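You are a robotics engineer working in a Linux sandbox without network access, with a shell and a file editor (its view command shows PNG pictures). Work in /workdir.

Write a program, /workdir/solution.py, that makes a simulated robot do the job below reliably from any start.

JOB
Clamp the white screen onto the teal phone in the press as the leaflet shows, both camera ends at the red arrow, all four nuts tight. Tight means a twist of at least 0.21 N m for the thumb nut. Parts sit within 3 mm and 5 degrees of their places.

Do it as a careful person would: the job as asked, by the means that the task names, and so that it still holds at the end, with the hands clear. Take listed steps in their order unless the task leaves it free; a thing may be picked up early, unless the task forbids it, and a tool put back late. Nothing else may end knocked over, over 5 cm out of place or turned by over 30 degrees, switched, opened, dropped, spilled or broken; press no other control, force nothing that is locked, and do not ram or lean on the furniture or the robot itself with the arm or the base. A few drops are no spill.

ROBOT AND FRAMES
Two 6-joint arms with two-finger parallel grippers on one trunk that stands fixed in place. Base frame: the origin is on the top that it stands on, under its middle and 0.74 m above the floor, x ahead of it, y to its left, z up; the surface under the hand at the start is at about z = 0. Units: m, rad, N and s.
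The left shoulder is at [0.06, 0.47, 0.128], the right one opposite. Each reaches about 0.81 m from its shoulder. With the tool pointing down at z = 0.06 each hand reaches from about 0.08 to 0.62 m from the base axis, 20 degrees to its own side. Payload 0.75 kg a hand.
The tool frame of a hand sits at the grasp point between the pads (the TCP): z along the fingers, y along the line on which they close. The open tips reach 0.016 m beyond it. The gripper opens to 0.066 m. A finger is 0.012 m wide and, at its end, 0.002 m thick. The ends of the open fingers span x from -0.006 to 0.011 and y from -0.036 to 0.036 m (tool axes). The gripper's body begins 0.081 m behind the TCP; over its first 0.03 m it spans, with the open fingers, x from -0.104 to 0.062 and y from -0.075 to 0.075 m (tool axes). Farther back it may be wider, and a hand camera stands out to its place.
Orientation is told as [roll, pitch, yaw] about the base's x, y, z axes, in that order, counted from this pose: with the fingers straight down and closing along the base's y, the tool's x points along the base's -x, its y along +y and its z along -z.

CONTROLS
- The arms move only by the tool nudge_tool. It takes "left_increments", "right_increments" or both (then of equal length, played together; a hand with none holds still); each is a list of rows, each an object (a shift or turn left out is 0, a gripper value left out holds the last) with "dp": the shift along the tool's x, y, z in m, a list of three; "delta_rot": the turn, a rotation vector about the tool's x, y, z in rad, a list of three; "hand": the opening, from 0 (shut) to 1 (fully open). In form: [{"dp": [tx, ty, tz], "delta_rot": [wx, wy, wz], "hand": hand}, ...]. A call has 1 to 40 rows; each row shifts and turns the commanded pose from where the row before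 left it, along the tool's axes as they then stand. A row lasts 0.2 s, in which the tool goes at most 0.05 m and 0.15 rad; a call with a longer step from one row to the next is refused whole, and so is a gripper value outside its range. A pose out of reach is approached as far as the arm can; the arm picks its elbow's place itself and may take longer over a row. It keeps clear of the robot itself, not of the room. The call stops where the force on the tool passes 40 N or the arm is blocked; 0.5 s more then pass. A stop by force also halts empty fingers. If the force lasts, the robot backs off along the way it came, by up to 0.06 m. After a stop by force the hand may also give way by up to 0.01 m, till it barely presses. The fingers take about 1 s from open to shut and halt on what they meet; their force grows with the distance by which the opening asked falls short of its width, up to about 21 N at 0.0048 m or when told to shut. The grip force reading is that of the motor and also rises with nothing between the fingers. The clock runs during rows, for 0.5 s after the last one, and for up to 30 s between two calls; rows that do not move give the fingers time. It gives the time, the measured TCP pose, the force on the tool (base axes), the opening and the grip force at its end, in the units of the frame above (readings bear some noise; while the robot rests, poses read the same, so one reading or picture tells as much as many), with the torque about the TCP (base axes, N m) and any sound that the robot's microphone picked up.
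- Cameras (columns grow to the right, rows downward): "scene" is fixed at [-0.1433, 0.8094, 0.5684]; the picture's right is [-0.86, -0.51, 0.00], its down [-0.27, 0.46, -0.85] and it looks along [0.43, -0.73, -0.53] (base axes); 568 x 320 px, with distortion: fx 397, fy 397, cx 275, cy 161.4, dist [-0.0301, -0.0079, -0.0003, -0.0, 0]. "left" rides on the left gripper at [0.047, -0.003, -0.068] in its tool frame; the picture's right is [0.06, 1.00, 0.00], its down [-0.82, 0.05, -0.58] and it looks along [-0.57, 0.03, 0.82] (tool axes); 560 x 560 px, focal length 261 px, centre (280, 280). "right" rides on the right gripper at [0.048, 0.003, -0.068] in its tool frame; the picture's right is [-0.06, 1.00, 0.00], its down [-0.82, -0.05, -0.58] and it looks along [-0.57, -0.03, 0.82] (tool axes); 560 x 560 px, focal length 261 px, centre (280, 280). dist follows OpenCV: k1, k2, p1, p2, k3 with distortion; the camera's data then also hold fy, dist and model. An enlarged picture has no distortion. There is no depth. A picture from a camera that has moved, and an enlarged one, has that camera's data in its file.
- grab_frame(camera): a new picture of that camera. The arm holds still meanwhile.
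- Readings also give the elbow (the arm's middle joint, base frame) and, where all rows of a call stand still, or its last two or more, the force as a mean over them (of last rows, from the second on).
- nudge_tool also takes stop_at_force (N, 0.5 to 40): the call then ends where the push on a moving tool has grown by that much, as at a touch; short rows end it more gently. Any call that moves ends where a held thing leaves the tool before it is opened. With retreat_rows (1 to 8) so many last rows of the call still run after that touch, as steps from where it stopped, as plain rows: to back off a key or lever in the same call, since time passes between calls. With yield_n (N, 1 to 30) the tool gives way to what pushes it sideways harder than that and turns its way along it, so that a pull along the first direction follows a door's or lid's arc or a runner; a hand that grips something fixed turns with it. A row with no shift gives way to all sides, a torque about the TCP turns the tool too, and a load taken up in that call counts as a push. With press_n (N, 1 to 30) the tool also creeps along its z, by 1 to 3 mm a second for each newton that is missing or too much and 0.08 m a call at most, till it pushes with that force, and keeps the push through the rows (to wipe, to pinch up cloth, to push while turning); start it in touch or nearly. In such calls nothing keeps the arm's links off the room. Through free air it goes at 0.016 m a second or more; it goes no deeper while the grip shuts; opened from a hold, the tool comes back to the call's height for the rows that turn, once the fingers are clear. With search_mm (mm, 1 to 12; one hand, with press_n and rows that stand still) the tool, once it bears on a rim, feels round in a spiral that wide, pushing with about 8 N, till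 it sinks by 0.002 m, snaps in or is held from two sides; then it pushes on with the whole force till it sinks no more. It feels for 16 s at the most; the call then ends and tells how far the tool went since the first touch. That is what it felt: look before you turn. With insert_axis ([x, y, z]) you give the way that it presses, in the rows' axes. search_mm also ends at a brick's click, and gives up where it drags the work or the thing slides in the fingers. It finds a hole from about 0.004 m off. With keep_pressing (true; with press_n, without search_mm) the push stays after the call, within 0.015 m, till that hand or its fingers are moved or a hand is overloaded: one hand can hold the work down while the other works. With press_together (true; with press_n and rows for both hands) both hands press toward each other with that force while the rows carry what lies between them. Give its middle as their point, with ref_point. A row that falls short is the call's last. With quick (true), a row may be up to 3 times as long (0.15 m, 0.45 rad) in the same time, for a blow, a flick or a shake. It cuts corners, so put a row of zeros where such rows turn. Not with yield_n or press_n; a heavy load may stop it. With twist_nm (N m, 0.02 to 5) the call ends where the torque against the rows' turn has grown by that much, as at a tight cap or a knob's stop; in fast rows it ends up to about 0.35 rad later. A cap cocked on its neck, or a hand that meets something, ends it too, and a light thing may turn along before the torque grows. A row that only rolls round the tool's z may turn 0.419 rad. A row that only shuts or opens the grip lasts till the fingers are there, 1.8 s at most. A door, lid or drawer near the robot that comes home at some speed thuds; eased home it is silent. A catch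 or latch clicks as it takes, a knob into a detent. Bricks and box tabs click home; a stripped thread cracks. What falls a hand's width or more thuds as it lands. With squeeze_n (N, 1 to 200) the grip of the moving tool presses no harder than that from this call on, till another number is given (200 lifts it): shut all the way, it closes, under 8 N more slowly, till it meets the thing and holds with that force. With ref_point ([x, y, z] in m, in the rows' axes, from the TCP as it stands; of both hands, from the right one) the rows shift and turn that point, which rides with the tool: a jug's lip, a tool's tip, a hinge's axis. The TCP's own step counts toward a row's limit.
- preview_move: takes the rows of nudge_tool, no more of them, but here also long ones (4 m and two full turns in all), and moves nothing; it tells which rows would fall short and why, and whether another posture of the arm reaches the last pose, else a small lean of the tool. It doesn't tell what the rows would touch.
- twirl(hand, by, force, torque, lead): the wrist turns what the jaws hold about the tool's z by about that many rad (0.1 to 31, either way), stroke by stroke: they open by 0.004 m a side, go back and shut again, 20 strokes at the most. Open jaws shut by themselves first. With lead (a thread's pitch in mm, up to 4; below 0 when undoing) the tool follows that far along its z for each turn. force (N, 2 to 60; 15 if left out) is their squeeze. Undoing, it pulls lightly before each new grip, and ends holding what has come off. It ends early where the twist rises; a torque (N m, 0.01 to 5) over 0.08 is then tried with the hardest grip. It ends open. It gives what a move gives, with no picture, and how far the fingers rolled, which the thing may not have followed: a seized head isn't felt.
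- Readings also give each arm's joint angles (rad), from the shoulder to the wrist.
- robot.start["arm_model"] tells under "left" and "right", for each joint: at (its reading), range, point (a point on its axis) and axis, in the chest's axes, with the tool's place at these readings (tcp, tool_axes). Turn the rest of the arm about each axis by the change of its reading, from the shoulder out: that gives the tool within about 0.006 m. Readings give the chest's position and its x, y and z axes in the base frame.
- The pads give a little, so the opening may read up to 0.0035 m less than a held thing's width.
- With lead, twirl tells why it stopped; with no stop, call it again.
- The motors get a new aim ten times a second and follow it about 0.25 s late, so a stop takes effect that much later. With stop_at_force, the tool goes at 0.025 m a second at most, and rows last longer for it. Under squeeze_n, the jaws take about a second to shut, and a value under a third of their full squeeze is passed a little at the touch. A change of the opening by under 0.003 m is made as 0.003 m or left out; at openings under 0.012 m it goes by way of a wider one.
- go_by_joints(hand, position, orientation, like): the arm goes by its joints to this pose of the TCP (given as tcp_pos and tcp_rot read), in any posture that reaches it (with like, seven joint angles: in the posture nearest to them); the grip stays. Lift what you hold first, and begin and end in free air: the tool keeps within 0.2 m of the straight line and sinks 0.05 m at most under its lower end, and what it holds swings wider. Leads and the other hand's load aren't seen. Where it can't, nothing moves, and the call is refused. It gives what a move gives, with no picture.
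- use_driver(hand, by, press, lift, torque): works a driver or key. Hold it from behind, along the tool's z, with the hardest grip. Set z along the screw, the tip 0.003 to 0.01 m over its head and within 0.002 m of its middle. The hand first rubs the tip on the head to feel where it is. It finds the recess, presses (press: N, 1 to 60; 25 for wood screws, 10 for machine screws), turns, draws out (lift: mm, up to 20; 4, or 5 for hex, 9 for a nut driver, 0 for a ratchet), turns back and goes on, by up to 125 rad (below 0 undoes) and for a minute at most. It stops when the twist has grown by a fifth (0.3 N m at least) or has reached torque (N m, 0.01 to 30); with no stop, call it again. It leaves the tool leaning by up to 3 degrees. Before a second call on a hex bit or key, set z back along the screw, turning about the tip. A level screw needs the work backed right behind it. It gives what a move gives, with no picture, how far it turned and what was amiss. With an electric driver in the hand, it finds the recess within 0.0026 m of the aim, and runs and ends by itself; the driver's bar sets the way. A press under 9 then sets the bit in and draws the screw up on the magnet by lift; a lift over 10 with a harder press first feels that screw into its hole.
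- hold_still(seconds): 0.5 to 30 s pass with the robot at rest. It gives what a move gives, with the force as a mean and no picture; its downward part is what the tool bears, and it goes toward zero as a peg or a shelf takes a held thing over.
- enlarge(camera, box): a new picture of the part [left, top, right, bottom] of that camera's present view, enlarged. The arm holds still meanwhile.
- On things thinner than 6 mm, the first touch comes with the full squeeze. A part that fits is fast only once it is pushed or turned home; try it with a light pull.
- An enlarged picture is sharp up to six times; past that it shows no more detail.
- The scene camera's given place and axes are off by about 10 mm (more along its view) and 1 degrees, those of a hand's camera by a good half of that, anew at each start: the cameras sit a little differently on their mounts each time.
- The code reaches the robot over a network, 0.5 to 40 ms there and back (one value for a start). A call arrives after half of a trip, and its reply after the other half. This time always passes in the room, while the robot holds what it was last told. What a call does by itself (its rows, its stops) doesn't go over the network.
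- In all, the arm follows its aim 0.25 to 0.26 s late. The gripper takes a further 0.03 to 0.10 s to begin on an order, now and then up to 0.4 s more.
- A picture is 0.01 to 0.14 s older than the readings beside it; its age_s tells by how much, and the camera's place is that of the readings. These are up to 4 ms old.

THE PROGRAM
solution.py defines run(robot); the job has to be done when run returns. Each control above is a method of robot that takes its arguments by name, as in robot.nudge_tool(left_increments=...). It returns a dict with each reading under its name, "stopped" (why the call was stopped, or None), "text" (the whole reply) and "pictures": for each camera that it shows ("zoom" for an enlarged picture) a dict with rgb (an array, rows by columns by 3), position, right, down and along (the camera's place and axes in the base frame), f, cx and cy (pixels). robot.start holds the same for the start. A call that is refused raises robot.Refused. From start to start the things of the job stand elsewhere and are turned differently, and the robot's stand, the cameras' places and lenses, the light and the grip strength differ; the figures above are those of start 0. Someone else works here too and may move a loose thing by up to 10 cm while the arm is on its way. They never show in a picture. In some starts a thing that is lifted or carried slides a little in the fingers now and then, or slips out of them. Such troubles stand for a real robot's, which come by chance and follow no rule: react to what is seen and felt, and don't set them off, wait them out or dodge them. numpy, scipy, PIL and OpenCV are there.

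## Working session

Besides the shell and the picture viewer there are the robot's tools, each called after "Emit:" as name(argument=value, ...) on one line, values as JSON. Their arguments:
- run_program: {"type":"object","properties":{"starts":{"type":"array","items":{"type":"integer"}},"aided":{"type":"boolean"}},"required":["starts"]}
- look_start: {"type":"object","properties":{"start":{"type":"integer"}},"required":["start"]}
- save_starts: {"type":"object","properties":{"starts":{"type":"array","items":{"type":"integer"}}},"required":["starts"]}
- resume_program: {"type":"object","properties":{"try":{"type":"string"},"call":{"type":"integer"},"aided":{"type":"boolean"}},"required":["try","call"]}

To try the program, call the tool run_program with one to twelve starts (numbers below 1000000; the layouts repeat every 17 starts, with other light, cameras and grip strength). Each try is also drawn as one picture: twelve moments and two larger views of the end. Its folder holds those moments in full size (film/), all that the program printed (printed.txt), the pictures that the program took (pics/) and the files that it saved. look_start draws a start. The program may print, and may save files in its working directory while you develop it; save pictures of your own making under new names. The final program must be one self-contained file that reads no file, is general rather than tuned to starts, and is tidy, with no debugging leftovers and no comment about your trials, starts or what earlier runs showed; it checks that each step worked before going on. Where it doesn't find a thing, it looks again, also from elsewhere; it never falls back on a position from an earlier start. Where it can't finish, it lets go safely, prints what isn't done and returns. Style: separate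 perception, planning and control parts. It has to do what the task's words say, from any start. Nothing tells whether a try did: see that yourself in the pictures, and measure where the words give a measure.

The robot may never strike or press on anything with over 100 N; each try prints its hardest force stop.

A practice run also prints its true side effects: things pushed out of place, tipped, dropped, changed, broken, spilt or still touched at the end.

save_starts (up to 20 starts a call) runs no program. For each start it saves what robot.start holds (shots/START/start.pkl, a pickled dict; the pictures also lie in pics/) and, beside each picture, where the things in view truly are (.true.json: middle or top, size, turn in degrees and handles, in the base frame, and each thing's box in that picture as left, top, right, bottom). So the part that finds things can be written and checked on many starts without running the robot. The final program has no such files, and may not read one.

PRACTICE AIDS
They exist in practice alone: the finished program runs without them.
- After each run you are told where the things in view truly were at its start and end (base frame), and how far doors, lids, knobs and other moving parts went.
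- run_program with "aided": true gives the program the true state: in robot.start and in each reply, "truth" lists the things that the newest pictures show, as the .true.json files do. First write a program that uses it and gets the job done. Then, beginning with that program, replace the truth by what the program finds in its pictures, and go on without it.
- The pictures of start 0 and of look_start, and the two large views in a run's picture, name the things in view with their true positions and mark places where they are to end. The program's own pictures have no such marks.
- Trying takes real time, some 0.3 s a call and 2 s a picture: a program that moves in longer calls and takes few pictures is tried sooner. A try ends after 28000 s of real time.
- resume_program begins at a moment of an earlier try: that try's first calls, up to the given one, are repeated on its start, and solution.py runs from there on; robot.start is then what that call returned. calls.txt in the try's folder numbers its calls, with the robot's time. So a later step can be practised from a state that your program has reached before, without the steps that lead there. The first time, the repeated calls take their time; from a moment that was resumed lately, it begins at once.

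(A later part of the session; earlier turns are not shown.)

```bash
cd /workdir; cat src/d_world.py dev/hooks.py
```

```text
@dataclass(eq=False)
class Part:
    """A thing of the job: loose at `place`, fitted at `seat` in the press's frame, or in the
    fingers at `hold` in the tool's frame."""
    kind: Kind
    place: np.ndarray
    seat: np.ndarray = None
    hold: np.ndarray = None


class World:
    """What the robot believes about the press and the parts, kept up from pictures."""

    def __init__(self, calibration):
        self.calibration = calibration
        self.table_colours = {}
        self.fixtures = [(STAND, np.eye(4))]
        self.parts = []
        self.has_press = False

    def prepare(self, view):
        return view.prepare(self.table_colours[view.side], self.calibration.mount(view.side))

    def carried(self):
        return next((part for part in self.parts if part.hold is not None), None)

    def loose(self, kind):
        return [part for part in self.parts
                if part.seat is None and part.hold is None and part.kind is kind]

    def fitted(self, kind=None):
        return [part for part in self.parts if part.seat is not None and kind in (None, part.kind)]

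    def free_seats(self, kind):
        return [seat for seat in seats_of(kind)
                if all(norm((part.seat - seat)[:2, 3]) > 20 for part in self.fitted(kind))]

    def place_of(self, part):
        return part.place if part.seat is None else self.calibration.press() @ part.seat

    def things(self, without=()):
        """The kind and pose of everything that stands on the table."""
        things = self.fixtures + [(part.kind, self.place_of(part)) for part in self.parts
                                  if part.hold is None and part not in without]
        if self.has_press and BASE not in without:
            things.append((BASE, self.calibration.press()))
        return things

    def matcher(self, view, shape, without=()):
        """A matcher that knows what is in the way."""
        into, part = inv(self.calibration.camera(view)), self.carried()
        screens = [(kind.shape, into @ place) for kind, place in self.things(without)]
        if part:
            screens.append((part.kind.shape, inv(self.calibration.mount(view.side)) @ part.hold))
        return Matcher(view, shape, screens)

    def candidates(self, views, kind, height, without=()):
        """Guesses at a kind over several views, best first, clear of what is known to be there."""
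        things = [(other.shape, inv(place)) for other, place in self.things(without)]
        found = []
        for view in views:
            camera = self.calibration.camera(view)

            def allowed(points):
                return ~np.any([shape.hides(transform(into, camera[:3, 3]),
                                            transform(into, points), 2.0)
                                for shape, into in things], axis=0)
            found += [(score - norm(place[:3, 3] - camera[:3, 3]) / 2000, place, view)
                      for score, place in guesses(view, camera, kind, height, allowed)]
        return [entry[1:] for entry in sorted(found, key=lambda entry: -entry[0])]

    def learn_mount(self, view):
        """Learns where a camera sits on its hand from how it sees the fingers."""
        def predict(state):
            return inv(self.calibration.mount(view.side, state))
        view.prepare(self.table_colours[view.side])
        expected, covariance, _ = self.calibration.expect(view.side, predict)
        sighting = Matcher(view, fingers_shape(view.gap)).locate(expected, covariance)
        if sighting is not None and sighting.good():
            self.calibration.learn(predict, sighting, spread(0.1, 0.1, 0.002, 0.002))

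    def _press_from(self, view):
        return lambda state: inv(self.calibration.camera(view, state)) @ self.calibration.press(state)

    def sight_press(self, view):
        """The press's pose as this view has it, or None; the calibration learns from it."""
        predict = self._press_from(view)
        expected, covariance, jitter = self.calibration.expect(view.side, predict)
        shape = CLOSED_PRESS if self.fitted(PLATE) else BASE.shape
        sighting = self.matcher(view, shape, [BASE]).locate(expected, 2 * covariance)
        if sighting is None or not sighting.good(0.1, 0.6):
            return None
        self.calibration.learn(predict, sighting, jitter)
        return self.calibration.camera(view) @ sighting.place

    def find_press(self, views):
        """Looks for the bare press anywhere in these views."""
        for place, view in self.candidates(views, BASE, 0)[:8]:
            camera = self.calibration.camera(view)
            _, covariance, _ = self.calibration.expect(
                view.side, lambda state: inv(self.calibration.camera(view, state)) @ place)
            matcher = self.matcher(view, BASE.shape)
            sighting = best_of(matcher.locate(inv(camera) @ place @ level_pose(0, 0, 0, turn),
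                                              0.3 * covariance + spread(6, 3, 0.01, 0.06))
                               for turn in (0, np.pi))
            if sighting and sighting.good(0.4, 0.6):
                self.calibration.loosen_press(100, 0.5, camera @ sighting.place)
                predict = self._press_from(view)
                self.calibration.learn(predict, sighting,
                                       self.calibration.expect(view.side, predict)[2])
                self.has_press = True
                return True
        return False

    def find_arrow(self, views):
        """Turns the press's frame so that -x is the end where these views show the red arrow."""
        votes = 0.0
        for view, end in itertools.product(views, (1, -1)):
            place = inv(self.calibration.camera(view)) @ self.calibration.press()
            spots = np.c_[ARROW * end, np.full(len(ARROW), BASE_TOP)]
            votes += end * view.look_up(0, place[None], spots, [2 + RED])[0].mean()
        if votes < 0:
            self.calibration.loosen_press(0, 0, self.calibration.press() @ level_pose(0, 0, 0, np.pi))
        return abs(votes) > 1.5

    def find_leaflet(self, views):
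        """Looks for the leaflet's board, which faces the robot and has to be kept clear of."""
        self.fixtures = self.fixtures[:1]
        shape = LEAFLET.shape
        poses = np.array([level_pose(x, y, 0, yaw) for x in range(400, 760, 10)
                          for y in range(-280, 290, 16) for yaw in np.arange(-0.6, 0.61, 0.06)])
        intos = [inv(self.calibration.camera(view)) for view in views]
        scores = sum(view.look_up(2, into @ poses, shape.patches, [2 + shape.colours])[0].mean(1)
                     for view, into in zip(views, intos))
        place, best = poses[scores.argmax()], 0.0
        for view in views:
            sighting = self.sight(view, LEAFLET, [place], spread(9, 3, 0.015, 0.04))
            if sighting and sighting.seen * sighting.support > best:
                best = sighting.seen * sighting.support
                self.fixtures[1:] = [(LEAFLET, levelled(sighting.place, 0))]

    def sight(self, view, kind, places, covariance, without=()):
        """The best sighting of a thing near any of these poses, in the base frame, or None."""
        matcher, camera = self.matcher(view, kind.shape, without), self.calibration.camera(view)
        sighting = best_of(matcher.locate(inv(camera) @ place, covariance) for place in places)
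        if sighting is None or not sighting.good(support=0.42):
            return None
        sighting.place = camera @ sighting.place
        return sighting

    def sight_loose(self, view, part):
        """Refines where a loose part lies; False if it is not there."""
        kind = part.kind
        sighting = self.sight(view, kind, lookalikes(kind, part.place),
                              spread(2, 1.5, 0.012, kind.spin(2)), [part])
        if sighting:
            part.place = settled(nearest_turn(kind, sighting.place, part.place))
        return sighting is not None

    def sight_held(self, view):
        """Measures how the carried part sits in the fingers; False if it is not to be seen."""
        part, mount = self.carried(), self.calibration.mount(view.side)
        kind, matcher = part.kind, Matcher(view, part.kind.shape)
        sighting = None
        for covariance in (spread(1.5, 1.5, 0.025, kind.spin(2)), spread(4, 5, 0.12, kind.spin(4))):
            sighting = best_of([sighting, matcher.locate(inv(mount) @ part.hold, covariance)])
            if sighting and sighting.support > 0.85:
                break
        if sighting is None or sighting.seen < 0.2 or sighting.support < 0.5:
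            return False
        part.hold = mount @ sighting.place
        return True

    def sight_stud(self, view, seat):
        """The press's pose, shifted to agree with how this view shows the stud under a seat."""
        camera, press = self.calibration.camera(view), self.calibration.press()
        stud = press @ level_pose(*seat[:2, 3])
        sighting = self.matcher(view, STUD_END, [BASE]).locate(inv(camera) @ stud,
                                                              spread(1.2, 0.4, 0.001, 0.001))
        if sighting is None or not sighting.good(0.3, 0.6):
            return None
        top = (0, 0, STUD_TOP)
        return shifted(press, transform(camera @ sighting.place, top) - transform(stud, top))

    def sight_nut(self, view, nut):
        """The pose of a nut on its stud, or None; its height and turn go into its seat."""
        camera, place = self.calibration.camera(view), self.place_of(nut)
        matcher = Matcher(view, NUT.shape)
        sighting = best_of(matcher.locate(inv(camera) @ place @ level_pose(0, 0, -0.5, turn),
                                          spread(1.8, 1.2, 0.012, 0.09)) for turn in (0, 0.17, 0.35))
        if sighting is None or sighting.seen < 0.3 or sighting.support < 0.5:
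            return None
        place = levelled(camera @ sighting.place)
        nut.seat = level_pose(*nut.seat[:2, 3], place[2, 3], yaw_of(inv(self.calibration.press()) @ place))
        return place

    def in_plain_sight(self, view, part):
        into = inv(self.calibration.camera(view))
        return (norm((into @ part.place)[:3, 3]) < 330 and
                self.matcher(view, part.kind.shape, [part]).visible(into @ part.place)[2] > 0.9)

    def scan(self, views, kind):
        """Brings the loose things of a kind up to date from these views."""
        known, found = self.loose(kind), []
        for place, view in self.candidates(views, kind, kind.rest, known)[:30]:
            eye = self.calibration.camera(view)[:3, 3]
            sight_line = place[:3, 3] - eye
            if any(norm(np.cross(other[:3, 3] - eye, sight_line)) / norm(sight_line)
                   < kind.radius + 0.02 * norm(sight_line) for other in found):
                continue
            sighting = self.sight(view, kind, lookalikes(kind, place),
                                  spread(3, 2, 0.012, kind.spin(6, 0.25)), known)
            if sighting and sighting.seen > 0.5:
                place = levelled(sighting.place, kind.rest)
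                if not any(overlaps(kind, other, place) for other in found):
                    found.append(place)
                if kind not in SMALL:
                    break
        for part in known:
            same = [k for k, place in enumerate(found) if overlaps(kind, part.place, place)]
            plain = [view for view in views if self.in_plain_sight(view, part)]
            if same:
                part.place = nearest_turn(kind, found.pop(same[0]), part.place)
            elif found and kind not in SMALL or plain and not self.sight_loose(plain[0], part):
                self.parts.remove(part)
        self.parts += [Part(kind, place) for place in found]


def overlaps(kind, place, other):
    return norm((place - other)[:2, 3]) < min(kind.radius + 6, 40)


def settled(place):
    """A pose made level, unless it clearly leans."""
    return levelled(place) if tilt_of(place) < 0.05 else place


def lookalikes(kind, place):
    """A pose, and those turns of it that differ only in detail."""
    count = {BLOCK: 4, PHONE: 2, SCREEN: 2}.get(kind, 1)
    return [place @ level_pose(0, 0, 0, k * TURN / count) for k in range(count)]


def nearest_turn(kind, place, like):
    """Of the poses in which a thing looks as at `place`, the one turned most like `like`."""
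    turn = wrap(yaw_of(inv(place) @ like))
    return place @ level_pose(0, 0, 0, turn - wrap(turn, kind.period) if kind.period else turn)


# ---- development hooks ----
import pickle, io, os, sys, traceback, base64, zlib
np.set_printoptions(precision=2, suppress=True, linewidth=200)
_LOG = []
_STATE = {"calls": 0, "time": 0.0, "out": None}


def note(*args):
    print("[%d %.0fs]" % (_STATE["calls"], _STATE["time"]), *[round(float(a), 2) if isinstance(a, float) else a for a in args], file=_STATE["out"] or sys.stdout, flush=True)


def show(s):
    return 'None' if s is None else 'sup %.2f col %.2f seen %.2f' % (s.support, s.colour, s.seen)


def error(a, b):
    return np.r_[(a - b)[:3, 3], np.degrees(Rotation.from_matrix(a[:3, :3] @ b[:3, :3].T).as_rotvec())]


class _Pickler(pickle.Pickler):
    def persistent_id(self, obj):
        if isinstance(obj, Kind):
            return obj.name
        if isinstance(obj, _Recorder):
            return "robot"
        if isinstance(obj, type) and obj in (Job, Arm, World, Planner, Calibration, Linkage, Part, Transfer):
            return "class " + obj.__name__
        if isinstance(obj, np.ndarray) and obj.ndim == 3 and obj.dtype == np.uint8:
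            return "rgb %d" % obj.shape[0]


def dump_job(job):
    f = io.BytesIO()
    _Pickler(f, 2).dump(job)
    return f.getvalue()


def load_job(data, robot):
    class U(pickle.Unpickler):
        def persistent_load(self, name):
            if name == "robot":
                return robot
            if name.startswith("class "):
                return globals()[name[6:]]
            if name.startswith("rgb "):
                return np.zeros((int(name[4:]),) * 2 + (3,), np.uint8)
            return [k for k in list(globals().values()) if isinstance(k, Kind) and k.name == name][0]
    return U(io.BytesIO(data)).load()


def checkpoint(job):
    if _STATE["out"]:
        open("ck_%d.pkl" % _STATE["calls"], "wb").write(dump_job(job))
    note("checkpoint")


def _slim(r):
    r = dict(r)
    r["pictures"] = {k: {**p, "rgb": cv2.imencode(".png", p["rgb"])[1].tobytes()} for k, p in (r.get("pictures") or {}).items()}
    return r


class _Recorder:
    def __init__(self, robot):
        self._robot, self.start, self.Refused = robot, robot.start, robot.Refused
        self._file = open("log.pkl", "wb")
        pickle.dump(("start", {}, _slim(robot.start)), self._file)

    def __getattr__(self, name):
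        def call(**kw):
            _STATE["calls"] += 1
            r = getattr(self._robot, name)(**kw)
            _STATE["time"] = r.get("time", _STATE["time"])
            if r.get("truth"):
                _STATE["truth"] = r["truth"]
            pickle.dump((name, kw, _slim(r)), self._file)
            self._file.flush()
            odd = [l for l in r["text"].split("\n") if any(w in l for w in ("sound", "reach", "stop", "left the"))]
            if odd or r["stopped"]:
                note("ODD", name, r["stopped"], odd)
            return r
        return call


_RESUME = None


def _main(job):
    job.work()


def run(robot):
    _STATE["out"] = open("out.txt", "w")
    robot = _Recorder(robot)
    began = time.time()
    try:
        if _RESUME:
            _STATE["calls"] = _RESUME[0]
            job = load_job(zlib.decompress(base64.b64decode(_RESUME[1])), robot)
        else:
            job = Job(robot)
        _main(job)
    except Exception:
        note(traceback.format_exc())
        print(traceback.format_exc().strip().split("\n")[-1])
    note("end; real %.0f s, cpu %.0f s" % (time.time() - began, time.process_time()))


def truth(name, near=None):
    T = [t for t in _STATE.get("truth", []) if name in t["name"]]
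    if near is not None:
        T.sort(key=lambda t: norm(np.array(t["centre"]) * 1e3 - near))
    return [(np.array(t["centre"]) * 1e3, t["yaw"], t["tilt"], t["foot_top_z"]) for t in T[:1]]


def brief(r):
    return [l for l in r["text"].split("\n") if not l.startswith(("left", "right_tcp", "right_joint", "right_elbow", "right_wrist", "right_f", "right_g", "chest", "time"))]
```

```bash
cd /workdir; cat src/c_perception.py
```

```text
# ======================================================================================
# Perception
# ======================================================================================

def log_colours(rgb):
    """Redness, blueness and brightness, which a camera's cast and gain only shift."""
    logs = np.log(cv2.GaussianBlur(rgb.astype(np.float32), (0, 0), 0.7) + 8)
    return np.dstack([logs[..., 0] - logs[..., 1], logs[..., 2] - logs[..., 1], logs[..., 1]])


def label_colours(relative):
    """Names each pixel's colour, given relative to that of the table."""
    red, blue, bright = np.moveaxis(relative, -1, 0)
    rules = ((RED, (red > 0.5) & (blue > -0.4)),
             (YELLOW, (blue < -0.3) | ((blue < -0.15) & (bright > 0.25))),
             (BLUE, (blue > 0.52) & (blue > 0.25 - 0.4 * red)),
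             (SLATE, (abs(red + 0.2) < 0.11) & (abs(blue - 0.3) < 0.085) & (abs(bright + 0.65) < 0.5)),
             (BLACK, (bright < -0.8) & (red > -0.85)),
             (CYAN, red < -1.45),
             (TEAL, (red < -0.6) & (blue < 0.45)),
             (TABLE, (abs(red) < 0.07) & (abs(blue + 0.02) < 0.075) & (bright > -0.8)),
             (LIGHT, (abs(red + 0.05) < 0.1) & (abs(blue - 0.14) < 0.1) & (bright > -0.75)))
    return np.select([rule for _, rule in rules], [label for label, _ in rules], OTHER)


class View:
    """One picture of a hand camera, with the joint angles and finger gap it was taken at."""

    def __init__(self, picture, side, q, gap):
        self.rgb, self.side, self.q, self.gap = picture["rgb"], side, q, gap
        self.focal = picture["f"]
        self.centre = np.array([picture["cx"], picture["cy"]]) - 0.5
        self.size = np.array(self.rgb.shape[1::-1])
        self.image = self.labels = self.blocked = None
        self.levels = []

    def prepare(self, table_colour, mount=None):
        """Works out colours and edges; given the camera's mount, the fingers are blanked."""
        relative = log_colours(self.rgb) - table_colour
        self.labels = label_colours(relative)
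        fingers = np.zeros(self.labels.shape, np.uint8)
        if mount is not None:
            for side in (1, -1):
                corners = transform(inv(mount), finger_corners(self.gap, side))
                corners[:, 2] = corners[:, 2].clip(8)
                cv2.fillConvexPoly(fingers, cv2.convexHull(self.project(corners).astype("i4")), 1)
            reach = 2 * int(self.focal / 60) + 1
            fingers = cv2.dilate(fingers, np.ones((reach, reach))) & (relative[..., 2] < -0.8)
            fingers &= self.labels == BLACK
            fingers = cv2.dilate(cv2.morphologyEx(fingers, cv2.MORPH_OPEN, np.ones((3, 3))),
                                 np.ones((7, 7)))
        self.blocked = fingers > 0
        self.labels[self.blocked] = HIDDEN
        self.image = cv2.GaussianBlur(16 * np.sqrt(self.rgb.astype(np.float32) + 4), (0, 0), 0.7)
        gx, gy = (cv2.Sobel(self.image, -1, *order, scale=1 / 8) for order in ((1, 0), (0, 1)))
        gain = ~self.blocked / ((gx * gx + gy * gy).sum(2) + 20)
        layers = [(gx * gx - gy * gy).sum(2) * gain, (2 * gx * gy).sum(2) * gain]
        layers += [np.where(self.blocked, 0.35, self.labels == label) for label in range(HIDDEN)]
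        stack = np.dstack(layers).astype(np.float32)
        self.levels = []
        for _ in range(6):
            level = cv2.copyMakeBorder(cv2.GaussianBlur(stack, (0, 0), 0.8), 1, 1, 1, 1,
                                       cv2.BORDER_CONSTANT)
            level[[0, -1], :, 2:] = level[:, [0, -1], 2:] = 0.3
            self.levels.append(level)
            stack = cv2.pyrDown(stack)
            stack[..., :2] *= 1.7
        return self

    def project(self, points):
        return points[..., :2] / np.maximum(points[..., 2:], 1) * self.focal + self.centre

    def rays(self, pixels):
        return np.c_[(pixels - self.centre) / self.focal, np.ones(len(pixels))]

    def shows(self, points):
        """Which points, in the camera's frame, lie in the picture and clear of the fingers."""
        pixels = self.project(points)
        inside = (points[:, 2] > 10) & ((pixels > 3) & (pixels < self.size - 4)).all(1)
        x, y = pixels[inside].round().astype(int).T
        inside[inside] = ~self.blocked[y, x]
        return inside

    def look_up(self, level, poses, points, layers):
        """A layer's values where the points land under each of many poses."""
        pixels = self.project(points @ poses[:, :3, :3].transpose(0, 2, 1) + poses[:, None, :3, 3])
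        stack = self.levels[level]
        x, y = ((pixels[..., k] / 2 ** level + 1.5).clip(0, stack.shape[1 - k] - 1).astype(int)
                for k in (0, 1))
        return [stack[y, x, layer] for layer in layers]

    def normals(self, place, edges):
        """The pixels of edge points and the unit normals of the edges there."""
        points = transform(place, edges[:, :3])
        pixels = self.project(points)
        along = self.project(points + 0.1 * edges[:, 3:] @ place[:3, :3].T) - pixels
        along /= norm(along, axis=1, keepdims=True) + 1e-9
        return pixels, np.c_[-along[:, 1], along[:, 0]]

    def nearest_edges(self, pixels, normals, reach):
        """How far along each normal the likeliest edge lies, and whether there is one."""
        steps = np.arange(-reach - 2, reach + 3)
        along = np.c_[normals[:, 1], -normals[:, 0]]
        profile = 0
        for offset in (-1.5, -0.5, 0.5, 1.5):
            spots = ((pixels + offset * along)[:, None] + steps[:, None] * normals[:, None])
            profile += cv2.remap(self.image, spots.astype(np.float32), None, cv2.INTER_LINEAR,
                                 borderMode=cv2.BORDER_REPLICATE)
        slope = norm(profile[:, 2:] - profile[:, :-2], axis=2) / 14
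        before, middle, after = slope[:, :-2], slope[:, 1:-1], slope[:, 2:]
        weight = ((middle >= before) & (middle > after) & (middle > 1.6)) * np.sqrt(
            middle.clip(0, 12)) * np.exp(-(steps[2:-2] / (0.8 * reach + 0.5)) ** 2)
        best = np.arange(len(pixels)), weight.argmax(1)
        bend = np.minimum(before[best] - 2 * middle[best] + after[best], -1e-6)
        offsets = best[1] - reach + (0.5 * (before[best] - after[best]) / bend).clip(-1, 1)
        return offsets, weight[best] > 0


@dataclass
class Sighting:
    """A thing's pose in a camera's frame, and how well the picture bears it out."""
    place: np.ndarray
    information: np.ndarray
    support: float
    colour: float
    seen: float
    merit: float

    def good(self, seen=0.2, support=0.5):
        return self.support > support and self.colour > 0.55 and self.seen >= seen


class Matcher:
    """Finds a shape in a view near an expected pose: first by sampling, then by its edges.

    `screens` lists the shapes that may hide it, each with its pose in the camera's frame.
    """

    def __init__(self, view, shape, screens=()):
        self.view, self.shape = view, shape
        self.screens = [(screen, inv(place)) for screen, place in screens]
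        self.random = np.random.default_rng(0)

    def visible(self, place):
        """The edge points and patches in sight, and their share of those facing the camera."""
        eye = inv(place)[:3, 3]
        edges = self.shape.edges_from(eye)
        points = np.r_[edges[:, :3], self.shape.patches]
        facing = ~self.shape.hides(eye, points, -0.1)
        points = transform(place, points)
        shown = facing & self.view.shows(points)
        for screen, into in self.screens:
            shown[shown] = ~screen.hides(into[:3, 3], transform(into, points[shown]), 1.0)
        count = len(edges)
        return edges[shown[:count]], shown[count:], shown[:count].sum() / facing[:count].sum()

    def jacobian(self, place, points, normals):
        """How far points move along the normals, in pixels, with a twist of the shape."""
        seen = transform(place, points)
        slope = np.c_[normals, -(normals * seen[:, :2]).sum(1) / seen[:, 2]]
        slope = slope * self.view.focal / seen[:, 2:] @ place[:3, :3]
        return np.c_[slope, np.cross(points, slope)]

    def sample(self, place, root, edges, patches):
        """Anneals a crowd of poses over ever sharper maps; returns a few distinct leaders."""
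        view = self.view
        edges = edges[::1 + len(edges) // 130]
        pixels, normals = view.normals(place, edges)
        motion = self.jacobian(place, edges[:, :3], normals) @ root
        _, strength, axes = np.linalg.svd(motion / np.sqrt(len(edges)), full_matrices=False)
        strength = np.maximum(strength, 1e-6)
        root = root @ axes.T
        double = np.c_[normals[:, 0] ** 2 - normals[:, 1] ** 2, 2 * normals.prod(1)]
        coarsest = np.log2(max(1.0, min(strength[0] / 2, norm(np.ptp(pixels, axis=0)) / 24)))
        first = min(int(round(coarsest)), len(view.levels) - 1)
        crowd = np.r_[np.zeros((1, 6)), 1.2 * self.random.standard_normal((2500, 6))]
        for level in (first, *range(first, -1, -1)):
            twists = crowd @ root.T
            poses = np.tile(np.eye(4), (len(crowd), 1, 1))
            poses[:, :3, :3] = Rotation.from_rotvec(twists[:, 3:]).as_matrix()
            poses[:, :3, 3] = twists[:, :3]
            poses = place @ poses
            cosine, sine = view.look_up(level, poses, edges[:, :3], (0, 1))
            score = (cosine * double[:, 0] + sine * double[:, 1]).mean(1)
            if patches.any():
                score += 0.5 * view.look_up(level, poses, self.shape.patches[patches],
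                                            [2 + self.shape.colours[patches]])[0].mean(1)
            order = np.argsort(0.004 * (crowd ** 2).sum(1) - score)
            leaders = []
            while len(order) and len(leaders) < 30:
                leaders.append(order[0])
                apart = norm((crowd[order] - crowd[order[0]]) * strength, axis=1)
                order = order[apart > 0.8 * 2 ** level]
            spread = np.minimum(0.6 * 2 ** level / strength, 0.6)
            best = poses[leaders]
            crowd = np.repeat(crowd[leaders], 40, axis=0)
            jitter = spread * self.random.standard_normal(crowd.shape)
            jitter[::40] = 0
            crowd += jitter
        return best[[k for k in (0, 1, 4, 12) if k < len(best)]]

    def refine(self, place, expected, prior):
        """Pulls the shape's edges onto the picture's, with `prior` holding it to `expected`."""
        view = self.view
        for reach in (4, 3, 2, 2):
            if reach != 3:
                edges, patches, seen = self.visible(place)
            if len(edges) < 12:
                return None
            points = edges[:, :3]
            pixels, normals = view.normals(place, edges)
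            offsets, found = view.nearest_edges(pixels, normals, reach)
            targets = pixels + offsets[:, None] * normals
            for _ in range(3):
                misses = ((targets - view.project(transform(place, points))) * normals).sum(1)
                weights = found / (1 + (misses / (0.4 + 0.15 * reach)) ** 2) ** 2
                weights *= 16 * min(1.0, 30 / len(edges))
                jacobian = self.jacobian(place, points, normals)
                information = jacobian.T @ (jacobian * weights[:, None])
                strayed = to_twist(inv(expected) @ place)
                place = place @ from_twist(np.linalg.solve(
                    information + prior, jacobian.T @ (weights * misses) - prior @ strayed))
        support = np.mean(found & (abs(misses) < 0.7 + view.focal / 2500))
        colour = 1.0
        if patches.sum() > 3:
            x, y = view.project(transform(place, self.shape.patches[patches])).round().T
            shown = view.labels[y.clip(0, view.size[1] - 1).astype(int),
                                x.clip(0, view.size[0] - 1).astype(int)]
            colour = np.mean(shown == self.shape.colours[patches])
        merit = (support + 0.5 * colour) * seen ** 0.15 - 0.004 * strayed @ prior @ strayed
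        return Sighting(place, information, support, colour, seen, merit)

    def locate(self, expected, covariance):
        """The best sighting, given the covariance of the twist from the expected pose."""
        edges, patches, _ = self.visible(expected)
        if len(edges) < 12:
            return None
        covariance = covariance + 1e-9 * np.eye(6)
        starts = self.sample(expected, np.linalg.cholesky(covariance), edges, patches)
        return best_of(self.refine(start, expected, inv(covariance)) for start in starts)


def best_of(sightings):
    return max((s for s in sightings if s is not None), key=lambda s: s.merit, default=None)


def spread(shift, lift, tilt, yaw):
    """The covariance of a twist with these standard deviations."""
    return np.diag(np.square([shift, shift, lift, tilt, tilt, yaw]))


def adjoint(matrix):
    """Carries twists from the frame that `matrix` places into the frame it is placed in."""
    rotation = matrix[:3, :3]
    return np.block([[rotation, np.cross(matrix[:3, 3], rotation.T).T],
                     [np.zeros((3, 3)), rotation]])


def on_plane(camera, rays, height):
    """Where a camera's rays meet a level plane; those that miss it land far away."""
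    ways = rays @ camera[:3, :3].T
    return camera[:3, 3] + ways * (height - camera[2, 3]) / np.minimum(ways[:, 2:], -1e-3)


def in_workspace(points):
    return (abs(points[..., 0] - 300) < 420) & (abs(points[..., 1]) < 660)


def table_colour_of(views, cameras):
    """The table's colour as one camera renders it."""
    samples = []
    for view, camera in zip(views, cameras):
        pixels = grid(range(4, view.size[0], 8), range(4, view.size[1], 8))
        ground = on_plane(camera, view.rays(pixels), 0)
        x, y = pixels[(abs(ground[:, 0] - 250) < 230) & (abs(ground[:, 1]) < 500)].astype(int).T
        colours = log_colours(view.rgb)[y, x]
        samples.append(colours[(colours[:, 2] > np.log(80)) & (abs(colours[:, 0] - 0.05) < 0.2)
                               & (abs(colours[:, 1] + 0.2) < 0.22)])
    return np.median(np.vstack(samples), axis=0)


def guesses(view, camera, kind, height, allowed):
    """Level poses at which a view's colours suggest a thing of this kind, with their scores.

    `allowed` tells for an array of points whether the thing's anchor may be there.
    """
    (anchor, colour), shape = kind.anchor, kind.shape
    step, reach = np.clip(kind.radius / 18, 2.0, 8), 480 if kind in SMALL else 620
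    spots = on_plane(camera, view.rays(np.argwhere(view.labels == colour)[:, ::-1]),
                     height + anchor[2])
    spots = spots[in_workspace(spots) & (norm(spots - camera[:3, 3], axis=1) < reach)]
    spots = np.unique((spots / step).round(), axis=0) * step
    spots = spots[allowed(spots), :2]
    if not len(spots):
        return []
    count = int(np.clip(kind.period * kind.radius / 6, 1, 90))
    turns = np.array([level_pose(0, 0, height, kind.period * k / count) for k in range(count)])
    poses = np.repeat(turns[None], len(spots), axis=0)
    poses[..., :2, 3] = spots[:, None] - turns[:, :2, :3] @ anchor
    poses = poses.reshape(-1, 4, 4)
    upper = ~shape.hides(np.array([0, 0, 1e4]), shape.patches, -0.1)
    level = 0 if kind in SMALL else 1
    scores = np.concatenate([view.look_up(level, inv(camera) @ some, shape.patches[upper],
                                          [2 + shape.colours[upper]])[0].mean(1)
                             for some in np.array_split(poses, 1 + len(poses) // 8000)])
    poses, scores = poses[scores > 0.15], scores[scores > 0.15]
    table, mat = view.look_up(level, inv(camera) @ poses, kind.surroundings, (2 + TABLE, 2 + CYAN))
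    scores = np.sqrt(scores) * (0.25 + 0.75 * (table + mat).mean(1))
    order = np.argsort(-scores)
    order = order[scores[order] > (0.6 if kind in SMALL else 0.3)]
    found = []
    while len(order) and len(found) < 6:
        found.append((scores[order[0]], poses[order[0]]))
        order = order[norm(poses[order, :2, 3] - poses[order[0], :2, 3], axis=1)
                      > min(kind.radius + 6, 40)]
    return found


class Calibration:
    """A Kalman filter over where the hands and cameras truly are, and over the press's place.

    Each arm has offsets on its joints, a give under its own weight, a twist of its stand and a
    twist of its camera's mount.
    """

    ARM_SPREAD = np.r_[0.03, 0.02, 0.02, 0.06, 0.06, 0.06, 0.002, 0.003, 0.015, 0.015,
                       5, 5, 4, 0.008, 0.008, 0.01, 4.5, 4.5, 6.5, 0.012, 0.012, 0.012]
    JITTER = spread(0.3, 0.3, 0.0016, 0.0012)

    def __init__(self, linkages, mounts):
        self.linkages, self.mounts = linkages, mounts
        size = len(self.ARM_SPREAD)
        self.slots = {side: slice(3 + k * size, 3 + (k + 1) * size) for k, side in enumerate(mounts)}
        self.state = np.zeros(3 + 2 * size)
        self.covariance = np.diag(np.r_[0, 0, 0, self.ARM_SPREAD, self.ARM_SPREAD] ** 2)

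    def _errors(self, side, q, state):
        values = (self.state if state is None else state)[self.slots[side]]
        linkage = self.linkages[side]
        offsets = values[:6] + np.r_[0, values[6:10] * linkage.gravity_torques(q), 0]
        return offsets, pose(linkage.shoulder) @ from_twist(values[10:16]) @ pose(-linkage.shoulder)

    def tool(self, side, q, state=None):
        offsets, stand = self._errors(side, q, state)
        return stand @ self.linkages[side].forward(q + offsets)

    def joints(self, side, tool):
        """The joint readings at which the tool truly has this pose, or None."""
        _, stand = self._errors(side, np.zeros(6), None)
        q = self.linkages[side].inverse(inv(stand) @ tool)
        return None if q is None else q - self._errors(side, q, None)[0]

    def mount(self, side, state=None):
        values = (self.state if state is None else state)[self.slots[side]]
        return self.mounts[side] @ from_twist(values[16:])

    def camera(self, view, state=None):
        return self.tool(view.side, view.q, state) @ self.mount(view.side, state)

    def press(self, state=None):
        x, y, yaw = (self.state if state is None else state)[:3]
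        return level_pose(x, y, 0, yaw)

    def loosen_press(self, shift, yaw, place=None):
        """Allows for the press having moved, to about `place` if that is given."""
        if place is not None:
            self.state[:3] = (*place[:2, 3], yaw_of(place))
        self.covariance[:3, :3] += np.diag(np.square([shift, shift, yaw]))

    def _linearise(self, predict, state):
        expected = predict(state)
        steps = 1e-5 * np.eye(len(state))
        back = inv(expected)
        return expected, np.array([to_twist(back @ predict(state + s)) for s in steps]).T / 1e-5

    def expect(self, side, predict):
        """A predicted pose in the camera's frame, its covariance, and the part due to jitter."""
        expected, jacobian = self._linearise(predict, self.state)
        carry = adjoint(inv(self.mount(side) @ expected))
        jitter = carry @ self.JITTER @ carry.T
        return expected, jacobian @ self.covariance @ jacobian.T + jitter, jitter

    def learn(self, predict, sighting, jitter):
        noise = inv(sighting.information + 1e-4 * np.eye(6)) + jitter
        state = self.state
        for _ in range(3):
            expected, jacobian = self._linearise(predict, state)
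            surprise = to_twist(inv(expected) @ sighting.place) + jacobian @ (state - self.state)
            gain = self.covariance @ jacobian.T @ inv(jacobian @ self.covariance @ jacobian.T + noise)
            state = self.state + gain @ surprise
        keep = np.eye(len(state)) - gain @ jacobian
        self.state = state
        self.covariance = keep @ self.covariance @ keep.T + gain @ noise @ gain.T
```

```bash
cd /workdir; ls runs | tail -5; grep -v "^\s*$" runs/022_start5/out.txt | cut -c1-200 | sed -n 1,130p
```

```text
018_start5
019_start5
020_start5
021_start5
022_start5
[459 627s] RESULT pressure plate sup 0.91 col 1.00 seen 0.85 [ 2.66  1.12 16.65  0.39 -0.25 -0.99]
[459 627s] the pressure plate is not in its seat
[461 629s] PLAN pressure plate right cost 0.07 tilt 0 seat [255.81 -11.74]
[470 640s] take pressure plate at [259.1  -10.76  55.72] err [ 0.22  0.34  2.28  0.29 -0.38  0.18]
[474 644s] hold [ 0.37  0.26 -2.01 -0.32 -1.06 -0.37] gap 19.8 SLID
[477 646s] hold [ 0.17  0.02 -0.01  0.04 -0.05  0.03] gap 19.8 
[479 646s] hold [-0.11 -0.02 -0.02 -0.07  0.03 -0.02] gap 19.8 
[479 646s] ready [ 0.48  1.01 31.04 -0.14 -0.03  0.2 ] room 16.12
[480 648s] above [-0.02  0.29 16.32 -0.7   0.36 -0.29]
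[481 649s] try [-0.72  0.15  6.9  -0.19  0.19  0.17]
[481 649s] in [-0.72  0.15  6.9  -0.19  0.19  0.17]
[482 650s] down [-0.23 -0.31  0.28  0.24 -0.11  0.23]
[488 657s] RESULT pressure plate sup 1.00 col 1.00 seen 0.70 [ 0.64  0.45 -0.28 -0.46 -0.16  0.05]
[488 657s] checkpoint
[488 657s] PLAN thumb nut right cost 0.02 tilt 0 seat [350.99 -33.52]
[496 668s] take thumb nut at [ 360.05 -330.91   -0.76] err [-0.91 -1.11 -0.19 -0.2   0.09 -0.21]
[500 672s] hold [-0.75  0.23 -0.28 -0.02  0.02  3.52] gap 25.1 
[503 680s] hold [ 0.31 -0.11  0.5   0.15  2.42  2.48] gap 25.1 
[505 681s] press [-0.   -0.02 -0.11  0.02 -0.05  0.02]
[508 683s] stud [-0.27 -0.38  0.11 -0.02  0.05 -0.02]
[510 684s] hold [ 0.02  0.02 -0.03 -0.07  0.01  0.16] gap 25.1 
[510 684s] ready [-13.58  -8.54  11.87  -0.66   0.01  -0.03] room 3.81
[512 686s] above [ 0.46  0.01 10.43  0.06 -0.1   0.06]
[513 688s] down [ 0.66  0.23  6.72  0.19 -0.09  0.12]
[517 693s] hold [-0.46  0.25 -1.55 -1.83 -1.12  0.83] gap 25.1 
[517 693s] started 5.62 [(array([351., -33.,  62.]), 155.0, 0, [0.055, 0.07])]
[523 701s] nut z 54.34 [1.24 3.08 1.2 ] [(array([351., -33.,  62.]), 155.0, 0, [0.055, 0.07])]
[526 703s] nut z 54.67 [-0.91 -0.07 -3.42] [(array([351., -33.,  62.]), 155.0, 0, [0.055, 0.07])]
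[529 705s] nut z 54.52 [0.4  0.67 1.63] [(array([351., -33.,  62.]), 155.0, 0, [0.055, 0.07])]
[536 718s] nut z 53.73 [1.62 1.12 5.82] [(array([351., -33.,  61.]), -114.0, 0, [0.054, 0.069])]
[539 720s] nut z 53.66 [ 1.52 -0.11 -2.12] [(array([351., -33.,  61.]), -114.0, 0, [0.054, 0.069])]
[542 722s] nut z 53.60 [ 0.26 -0.82 -0.85] [(array([351., -33.,  61.]), -114.0, 0, [0.054, 0.069])]
[549 735s] nut z 52.49 [0.29 1.2  4.56] [(array([351., -33.,  60.]), -43.0, 0, [0.053, 0.068])]
[552 737s] nut z 52.60 [ 1.42 -0.04 -1.36] [(array([351., -33.,  60.]), -43.0, 0, [0.053, 0.068])]
[559 750s] nut z 51.62 [ 0.03 -1.13 -3.79] [(array([351., -33.,  59.]), 20.0, 0, [0.052, 0.067])]
[562 752s] nut z 51.61 [-0.3  -0.69 -1.07] [(array([351., -33.,  59.]), 20.0, 0, [0.052, 0.067])]
[569 764s] nut z 50.34 [0.13 0.84 6.12] [(array([351., -33.,  58.]), 66.0, 0, [0.051, 0.066])]
[572 767s] nut z 50.40 [-0.84 -0.3   0.34] [(array([351., -33.,  58.]), 66.0, 0, [0.051, 0.066])]
[579 781s] nut z 49.60 [-0.36 -1.41 -3.56] [(array([351., -33.,  57.]), 155.0, 0, [0.05, 0.065])]
[582 784s] nut z 49.60 [-0.23 -0.96 -0.96] [(array([351., -33.,  57.]), 155.0, 0, [0.05, 0.065])]
[585 790s] ODD nudge_tool stopped in row 12 (right hand): the torque grew by the amount asked; the commanded pose is now the measured one ['stopped in row 12 (right hand): the torque grew by the amoun
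[589 793s] nut z 48.78 [-2.06  1.17  3.26] [(array([351., -34.,  57.]), -37.0, 0, [0.049, 0.064])]
[592 795s] nut z 49.04 [ 6.66 -4.8  -2.22] [(array([351., -34.,  57.]), -37.0, 0, [0.049, 0.064])]
[595 798s] nut z 49.01 [ 0.37 -0.2  -1.17] [(array([351., -34.,  57.]), -37.0, 0, [0.049, 0.064])]
[598 801s] twist 0.37 idle 0.06 q6 1.457 gap 25.7 [(array([351., -34.,  57.]), -41.0, 0, [0.049, 0.064])]
[601 804s] checkpoint
[601 804s] PLAN thumb nut right cost 0.02 tilt 0 seat [184.89 -79.45]
[609 816s] take thumb nut at [ 346.83 -238.28   -0.44] err [ 0.11  1.64  0.36  0.1   0.27 -0.1 ]
[613 820s] hold [ 0.24 -0.   -0.05 -0.09  0.22 -0.05] gap 27.0 
[616 827s] hold [ 0.01  0.01  0.01 -0.03  0.05 -0.07] gap 27.0 
[618 828s] press [ 0.09  0.33 -0.15 -0.   -0.04 -0.02]
[621 830s] stud [-0.44 -0.4  -0.07  0.    0.04  0.02]
[623 831s] hold [ 0.02 -0.01 -0.03  0.04  0.05  0.01] gap 27.0 
[623 831s] ready [-10.35  -9.57  16.65  -0.18  -0.07  -0.13] room 4.22
[625 834s] above [ 0.11  0.95 10.43  0.17 -0.2   0.04]
[626 835s] down [ 0.21  0.17  6.3   0.3  -0.08  0.16]
[630 841s] hold [-0.09  0.06 -0.15 -0.31  0.13 -1.06] gap 27.0 
[630 841s] started 5.74 [(array([185., -79.,  62.]), -30.0, 0, [0.055, 0.07])]
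[636 848s] nut z 54.67 [ 0.81 -1.63  0.92] [(array([185., -79.,  62.]), -30.0, 0, [0.055, 0.07])]
[639 850s] nut z 54.61 [0.45 0.84 0.68] [(array([185., -79.,  62.]), -30.0, 0, [0.055, 0.07])]
[646 864s] nut z 53.53 [-0.01  2.66  0.87] [(array([185., -79.,  61.]), 38.0, 0, [0.054, 0.069])]
[649 867s] nut z 53.58 [ 0.3  -0.54 -1.8 ] [(array([185., -79.,  61.]), 38.0, 0, [0.054, 0.069])]
[652 869s] nut z 53.53 [0.53 0.55 0.36] [(array([185., -79.,  61.]), 38.0, 0, [0.054, 0.069])]
[659 882s] nut z 52.62 [-0.2   2.56  3.77] [(array([185., -79.,  60.]), 127.0, 0, [0.053, 0.068])]
[662 885s] nut z 52.68 [-0.35 -1.03 -1.  ] [(array([185., -79.,  60.]), 127.0, 0, [0.053, 0.068])]
[669 897s] nut z 51.30 [ 0.29 -2.29 -3.54] [(array([185., -79.,  59.]), 172.0, 0, [0.052, 0.067])]
[672 899s] nut z 51.65 [ 0.37 -0.63 -0.27] [(array([185., -79.,  59.]), 172.0, 0, [0.052, 0.067])]
[679 912s] nut z 50.52 [-0.36  1.53  4.07] [(array([185., -79.,  58.]), -118.0, 0, [0.051, 0.066])]
[682 914s] nut z 50.67 [-0.07  0.28  0.01] [(array([185., -79.,  58.]), -118.0, 0, [0.051, 0.066])]
[689 927s] nut z 49.65 [ 1.19 -2.09 -2.49] [(array([185., -79.,  57.]), -54.0, 0, [0.05, 0.065])]
[692 929s] nut z 49.41 [1.92 1.56 0.56] [(array([185., -79.,  57.]), -54.0, 0, [0.05, 0.065])]
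[695 931s] nut z 49.54 [-0.33 -0.3  -0.57] [(array([185., -79.,  57.]), -54.0, 0, [0.05, 0.065])]
[698 939s] ODD nudge_tool stopped in row 15 (right hand): the held thing left the tool; the commanded pose is now the measured one ['stopped in row 15 (right hand): the held thing left the tool; the c
[702 943s] nut z 48.82 [-13.92  15.67   4.16] [(array([187., -85.,  57.]), 133.0, 0, [0.049, 0.064])]
[705 946s] nut z 48.90 [-0.77 -0.72 -1.95] [(array([187., -85.,  57.]), 133.0, 0, [0.049, 0.064])]
[708 948s] nut z 48.97 [ 0.71 -0.41 -1.93] [(array([187., -85.,  57.]), 133.0, 0, [0.049, 0.064])]
[712 952s] twist 0.16 idle 0.04 q6 1.388 gap 26.7 [(array([188., -85.,  57.]), 133.0, 0, [0.049, 0.064])]
[715 955s] twist -0.09 idle 0.04 q6 1.459 gap 26.4 [(array([188., -85.,  57.]), 133.0, 0, [0.049, 0.064])]
[716 956s] twist 0.04 idle 0.04 q6 1.542 gap 25.4 [(array([188., -85.,  57.]), 134.0, 0, [0.049, 0.064])]
[721 962s] nut z 48.92 [-2.73  1.37 -1.98] [(array([188., -85.,  57.]), 134.0, 0, [0.049, 0.064])]
[724 964s] nut z 49.14 [-0.11 -0.5  -1.39] [(array([188., -85.,  57.]), 134.0, 0, [0.049, 0.064])]
[727 969s] ODD nudge_tool stopped in row 3 (right hand): the torque grew by the amount asked; the commanded pose is now the measured one ['stopped in row 3 (right hand): the torque grew by the amount 
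[731 971s] nut z 48.85 [-1.93 -0.41 -0.8 ] [(array([188., -85.,  57.]), 134.0, 0, [0.049, 0.064])]
[734 974s] nut z 48.67 [ 1.98 -0.05  0.88] [(array([188., -85.,  57.]), 134.0, 0, [0.049, 0.064])]
[737 976s] nut z 48.85 [-1.57  0.57 -0.4 ] [(array([188., -85.,  57.]), 134.0, 0, [0.049, 0.064])]
[741 980s] twist 0.15 idle 0.04 q6 -1.754 gap 26.7 [(array([188., -86.,  57.]), 134.0, 0, [0.049, 0.064])]
[742 981s] twist 0.08 idle 0.04 q6 -1.700 gap 26.7 [(array([188., -86.,  57.]), 134.0, 0, [0.049, 0.064])]
[743 982s] twist 0.13 idle 0.04 q6 -1.627 gap 26.4 [(array([188., -86.,  57.]), 134.0, 0, [0.049, 0.064])]
[744 983s] twist 0.03 idle 0.04 q6 -1.568 gap 25.7 [(array([188., -86.,  57.]), 134.0, 0, [0.049, 0.064])]
[745 984s] twist 0.14 idle 0.04 q6 -1.488 gap 25.1 [(array([188., -86.,  57.]), 134.0, 0, [0.049, 0.064])]
[750 989s] nut z 48.96 [-4.36  1.8  -0.92] [(array([188., -86.,  57.]), 134.0, 0, [0.049, 0.064])]
[753 991s] nut z 48.89 [ 0.25 -2.1  -0.64] [(array([188., -86.,  57.]), 134.0, 0, [0.049, 0.064])]
[756 993s] nut z 49.07 [-0.68 -0.06 -0.32] [(array([188., -86.,  57.]), 134.0, 0, [0.049, 0.064])]
[759 998s] ODD nudge_tool stopped in row 4 (right hand): the torque grew by the amount asked; the commanded pose is now the measured one ['stopped in row 4 (right hand): the torque grew by the amount 
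[763 1001s] nut z 48.83 [ 1.07 -0.37 -0.18] [(array([188., -86.,  57.]), 133.0, 0, [0.049, 0.064])]
[766 1004s] twist 0.45 idle 0.04 q6 -1.242 gap 25.7 [(array([188., -86.,  57.]), 129.0, 0, [0.049, 0.064])]
[769 1008s] checkpoint
[769 1008s] PLAN thumb nut right cost 0.25 tilt 0 seat [160.21   9.56]
[778 1019s] take thumb nut at [468.89 -91.64  -0.43] err [-0.68  0.77  1.61  0.08  0.32 -0.1 ]
[782 1023s] hold [ 0.15 -0.1  -0.29 -0.13 -0.42 10.25] gap 25.1 
[785 1028s] hold [ 0.05 -0.01 -0.05  0.14  0.09 -0.01] gap 25.1 
[787 1029s] press False
[790 1031s] stud [-0.97 -7.32  0.32  0.    0.    0.  ]
[792 1032s] hold [-0.    0.02  0.   -0.11 -0.02 -0.05] gap 25.1 
[792 1032s] ready [-10.22  16.79  17.56  -0.12   0.1   -0.18] room 2.69
[794 1034s] above [ 0.8   0.08 11.32 -0.07 -0.25 -0.05]
[795 1036s] down [ 0.29  0.4   6.71  0.01 -0.17 -0.04]
[799 1040s] hold [ 0.1   0.16  0.24 -0.6   1.53 -2.18] gap 24.8 
[799 1040s] started 6.07 [(array([160.,   0.,  63.]), -93.0, 0, [0.055, 0.07])]
[805 1047s] nut z 54.96 [ 0.84 -0.72  1.61] [(array([160.,   0.,  63.]), -93.0, 0, [0.055, 0.07])]
[812 1059s] nut z 54.33 [-0.    0.12  3.34] [(array([160.,   0.,  62.]), 66.0, 0, [0.054, 0.069])]
[815 1061s] nut z 54.19 [ 0.4   0.72 -1.34] [(array([160.,   0.,  62.]), 66.0, 0, [0.054, 0.069])]
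[822 1071s] nut z 53.66 [ 0.13 -0.8   0.3 ] [(array([160.,   0.,  61.]), -137.0, 0, [0.054, 0.069])]
[829 1082s] nut z 53.00 [0.74 0.19 2.86] [(array([160.,   0.,  60.]), 2.0, 0, [0.053, 0.068])]
[832 1084s] nut z 53.18 [0.14 0.04 1.27] [(array([160.,   0.,  60.]), 2.0, 0, [0.053, 0.068])]
[839 1097s] nut z 52.00 [ 0.23 -0.28 -0.15] [(array([160.,   0.,  60.]), 155.0, 0, [0.052, 0.067])]
[846 1109s] nut z 51.45 [-0.43 -0.83 -0.6 ] [(array([160.,   0.,  59.]), -48.0, 0, [0.051, 0.066])]
[853 1120s] nut z 50.82 [ 0.61 -0.59 -1.07] [(array([160.,   0.,  58.]), 91.0, 0, [0.051, 0.066])]
[860 1132s] nut z 49.92 [ 0.22 -0.19 -1.28] [(array([160.,   0.,  57.]), -115.0, 0, [0.05, 0.065])]
[867 1143s] nut z 49.19 [ 0.14 -0.59 -1.25] [(array([160.,   0.,  57.]), 42.0, 0, [0.049, 0.064])]
[870 1148s] ODD nudge_tool stopped in row 4 (right hand): the torque grew by the amount asked; the commanded pose is now the measured one ['stopped in row 4 (right hand): the torque grew by the amount
[874 1151s] nut z 49.07 [ 0.17 -1.57 -1.33] [(array([160.,   0.,  57.]), -18.0, 0, [0.049, 0.064])]
[877 1153s] nut z 49.00 [-0.22  0.06 -3.56] [(array([160.,   0.,  57.]), -18.0, 0, [0.049, 0.064])]
[880 1155s] nut z 49.03 [-1.18 -0.55 -1.59] [(array([160.,   0.,  57.]), -18.0, 0, [0.049, 0.064])]
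[884 1159s] twist 0.40 idle 0.05 q6 -0.051 gap 26.0 [(array([160.,   0.,  57.]), -23.0, 0, [0.049, 0.064])]
[887 1163s] checkpoint
[887 1163s] PLAN thumb nut right cost 0.62 tilt 12 table [200.  80.]
[895 1177s] take thumb nut at [408.49 -23.55  -0.04] err [-0.38  0.97  4.36  0.49 -0.57  0.13]
[899 1181s] hold [-0.2   0.01 -0.21 -1.13  0.57 -9.75] gap 25.1 
[902 1185s] hold [-0.02 -0.02  0.07  0.09  0.08  0.15] gap 25.1 
```

```bash
cd /workdir; cat dev/ck.py dev/rl.py dev/off.py; cat tmp/d6.py | head -40
```

```text
exec(open('/workdir/dev/rl.py').read())
exec(open('/workdir/dev/hooks.py').read())
def job_at(run,n): return load_job(open(f'/workdir/runs/{run}/ck_{n}.pkl','rb').read(),None)
import re
_logs={}
def offset(run):
    m=re.findall(r'_RESUME = \((\d+)',open(f'/workdir/runs/{run}/solution.py').read());return int(m[0]) if m else 0
def entry(run,call):
    if run not in _logs: _logs.clear();_logs[run]=load(run),offset(run)
    log,off=_logs[run];return log[min(call-off,len(log)-1)]
def view_at(run,call,world=None):
    while entry(run,call)[0] not in('grab_frame','enlarge'): call-=1
    n,kw,r=entry(run,call);a=kw['camera'];k=call
    while a+'_tcp_pos' not in entry(run,k)[2]: k-=1
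    p=entry(run,k)[2];v=View(pic(r),a,LK[a].inverse(rdt(p,a)),p[a+'_finger_gap']*1e3)
    return world.prepare(v) if world else v
def job_before(run,call):
    ns=sorted(int(re.findall(r'ck_(\d+)',f)[0]) for f in glob.glob(f'/workdir/runs/{run}/ck_*.pkl'))
    return job_at(run,max([n for n in ns if n<=call] or ns[:1]))
# read a run's log
exec(open('/workdir/dev/off.py').read())
def load(run):
    out=[];f=open(f'/workdir/runs/{run}/log.pkl','rb')
    while True:
        try: out.append(pickle.load(f))
        except EOFError: return out
def pic(r):
    p=list(r['pictures'].values())[0];return {**p,'rgb':cv2.imdecode(np.frombuffer(p['rgb'],'u1'),1)}
def joints(log,side):
    aim=rdt(log[0][2],side);out=[]
    for i,(n,kw,r) in enumerate(log):
        if n!='nudge_tool' or side+'_increments' not in kw: continue
        for row in kw[side+'_increments']: aim=aim@from_twist(np.r_[np.array(row.get('dp',(0,0,0)))*1e3,row.get('delta_rot',(0,0,0))])
        M=rdt(r,side)
        out.append((i,len(kw[side+'_increments']),LK[side].inverse(aim),LK[side].inverse(M),aim,M,r))
        if r['stopped']: aim=M
    return out
# offline helpers
import pickle,sys,glob
from PIL import Image
for f in sorted(glob.glob('/workdir/src/*.py')): exec(compile(open(f).read(),f,'exec'))
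np.set_printoptions(precision=2,suppress=True,linewidth=170)
LK={'left':Linkage((60,470,128)),'right':Linkage((60,-470,128))}
def rdt(r,a): return pose(np.array(r[a+'_tcp_pos'])*1e3,Rotation.from_euler('xyz',r[a+'_tcp_rot']).as_matrix()@FINGERS_DOWN)
def campose(p):
    u,_,v=np.linalg.svd(np.c_[p['right'],p['down'],p['along']]);return pose(np.array(p['position'])*1e3,u@v)
def mkview(l): a=l['arm'];return View(l['pic'],a,LK[a].inverse(rdt(l['r'],a)),l['r'][a+'_finger_gap']*1e3)
PAL=np.array([(128,0,128),(190,170,120),(255,255,255),(70,90,120),(0,0,0),(0,0,255),(0,220,255),(0,130,110),(255,0,0),(255,220,0),(60,60,60)],np.uint8)
def draw(v,items,S=1,labels=False,screens=()):
    im=cv2.resize(PAL[v.labels] if labels else v.rgb,None,fx=S,fy=S,interpolation=cv2.INTER_CUBIC)
    for sh,T in items:
        e,p,_=Matcher(v,sh,screens).visible(T)
        for pts,c in((e[:,:3],(0,255,0)),(sh.patches[p],(255,0,255))):
            for u in v.project(transform(T,pts)): cv2.circle(im,tuple((((u+.5)*S-.5)*8).astype(int)),7,c,-1,cv2.LINE_AA,3)
    return np.ascontiguousarray(im[::-1,::-1])
def montage(ims,nc,path='/workdir/tmp/a.png',size=None):
    ims=[cv2.resize(i,(size,size),interpolation=cv2.INTER_AREA) if size else i for i in ims]
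    while len(ims)%nc: ims.append(ims[0]*0)
    Image.fromarray(np.vstack([np.hstack(ims[i:i+nc]) for i in range(0,len(ims),nc)])).save(path)
def show(s): return 'None' if s is None else 'sup %.2f col %.2f seen %.2f merit %.2f'%(s.support,s.colour,s.seen,s.merit)
exec(open('/workdir/dev/rl.py').read())
log=load(sys.argv[1]);J=joints(log,sys.argv[2]);prev=None
np.set_printoptions(precision=1)
for i,n,a,q,A,M,r in J:
    if prev and int(sys.argv[3])<=i<=int(sys.argv[4]) and (n>1 or abs(q-prev[1]).max()>0.002): print('%3d %2d'%(i,n),'daim',' '.join('%6.1f'%x for x in (a-prev[0])*1e3),'| dq',' '.join('%6.1f'%x for x in (q-prev[1])*1e3),'| lead',' '.join('%5.1f'%x for x in (a-q)*1e3),'|',(A-M)[:3,3],r[sys.argv[2]+'_wrist_force'])
    prev=a,q
```

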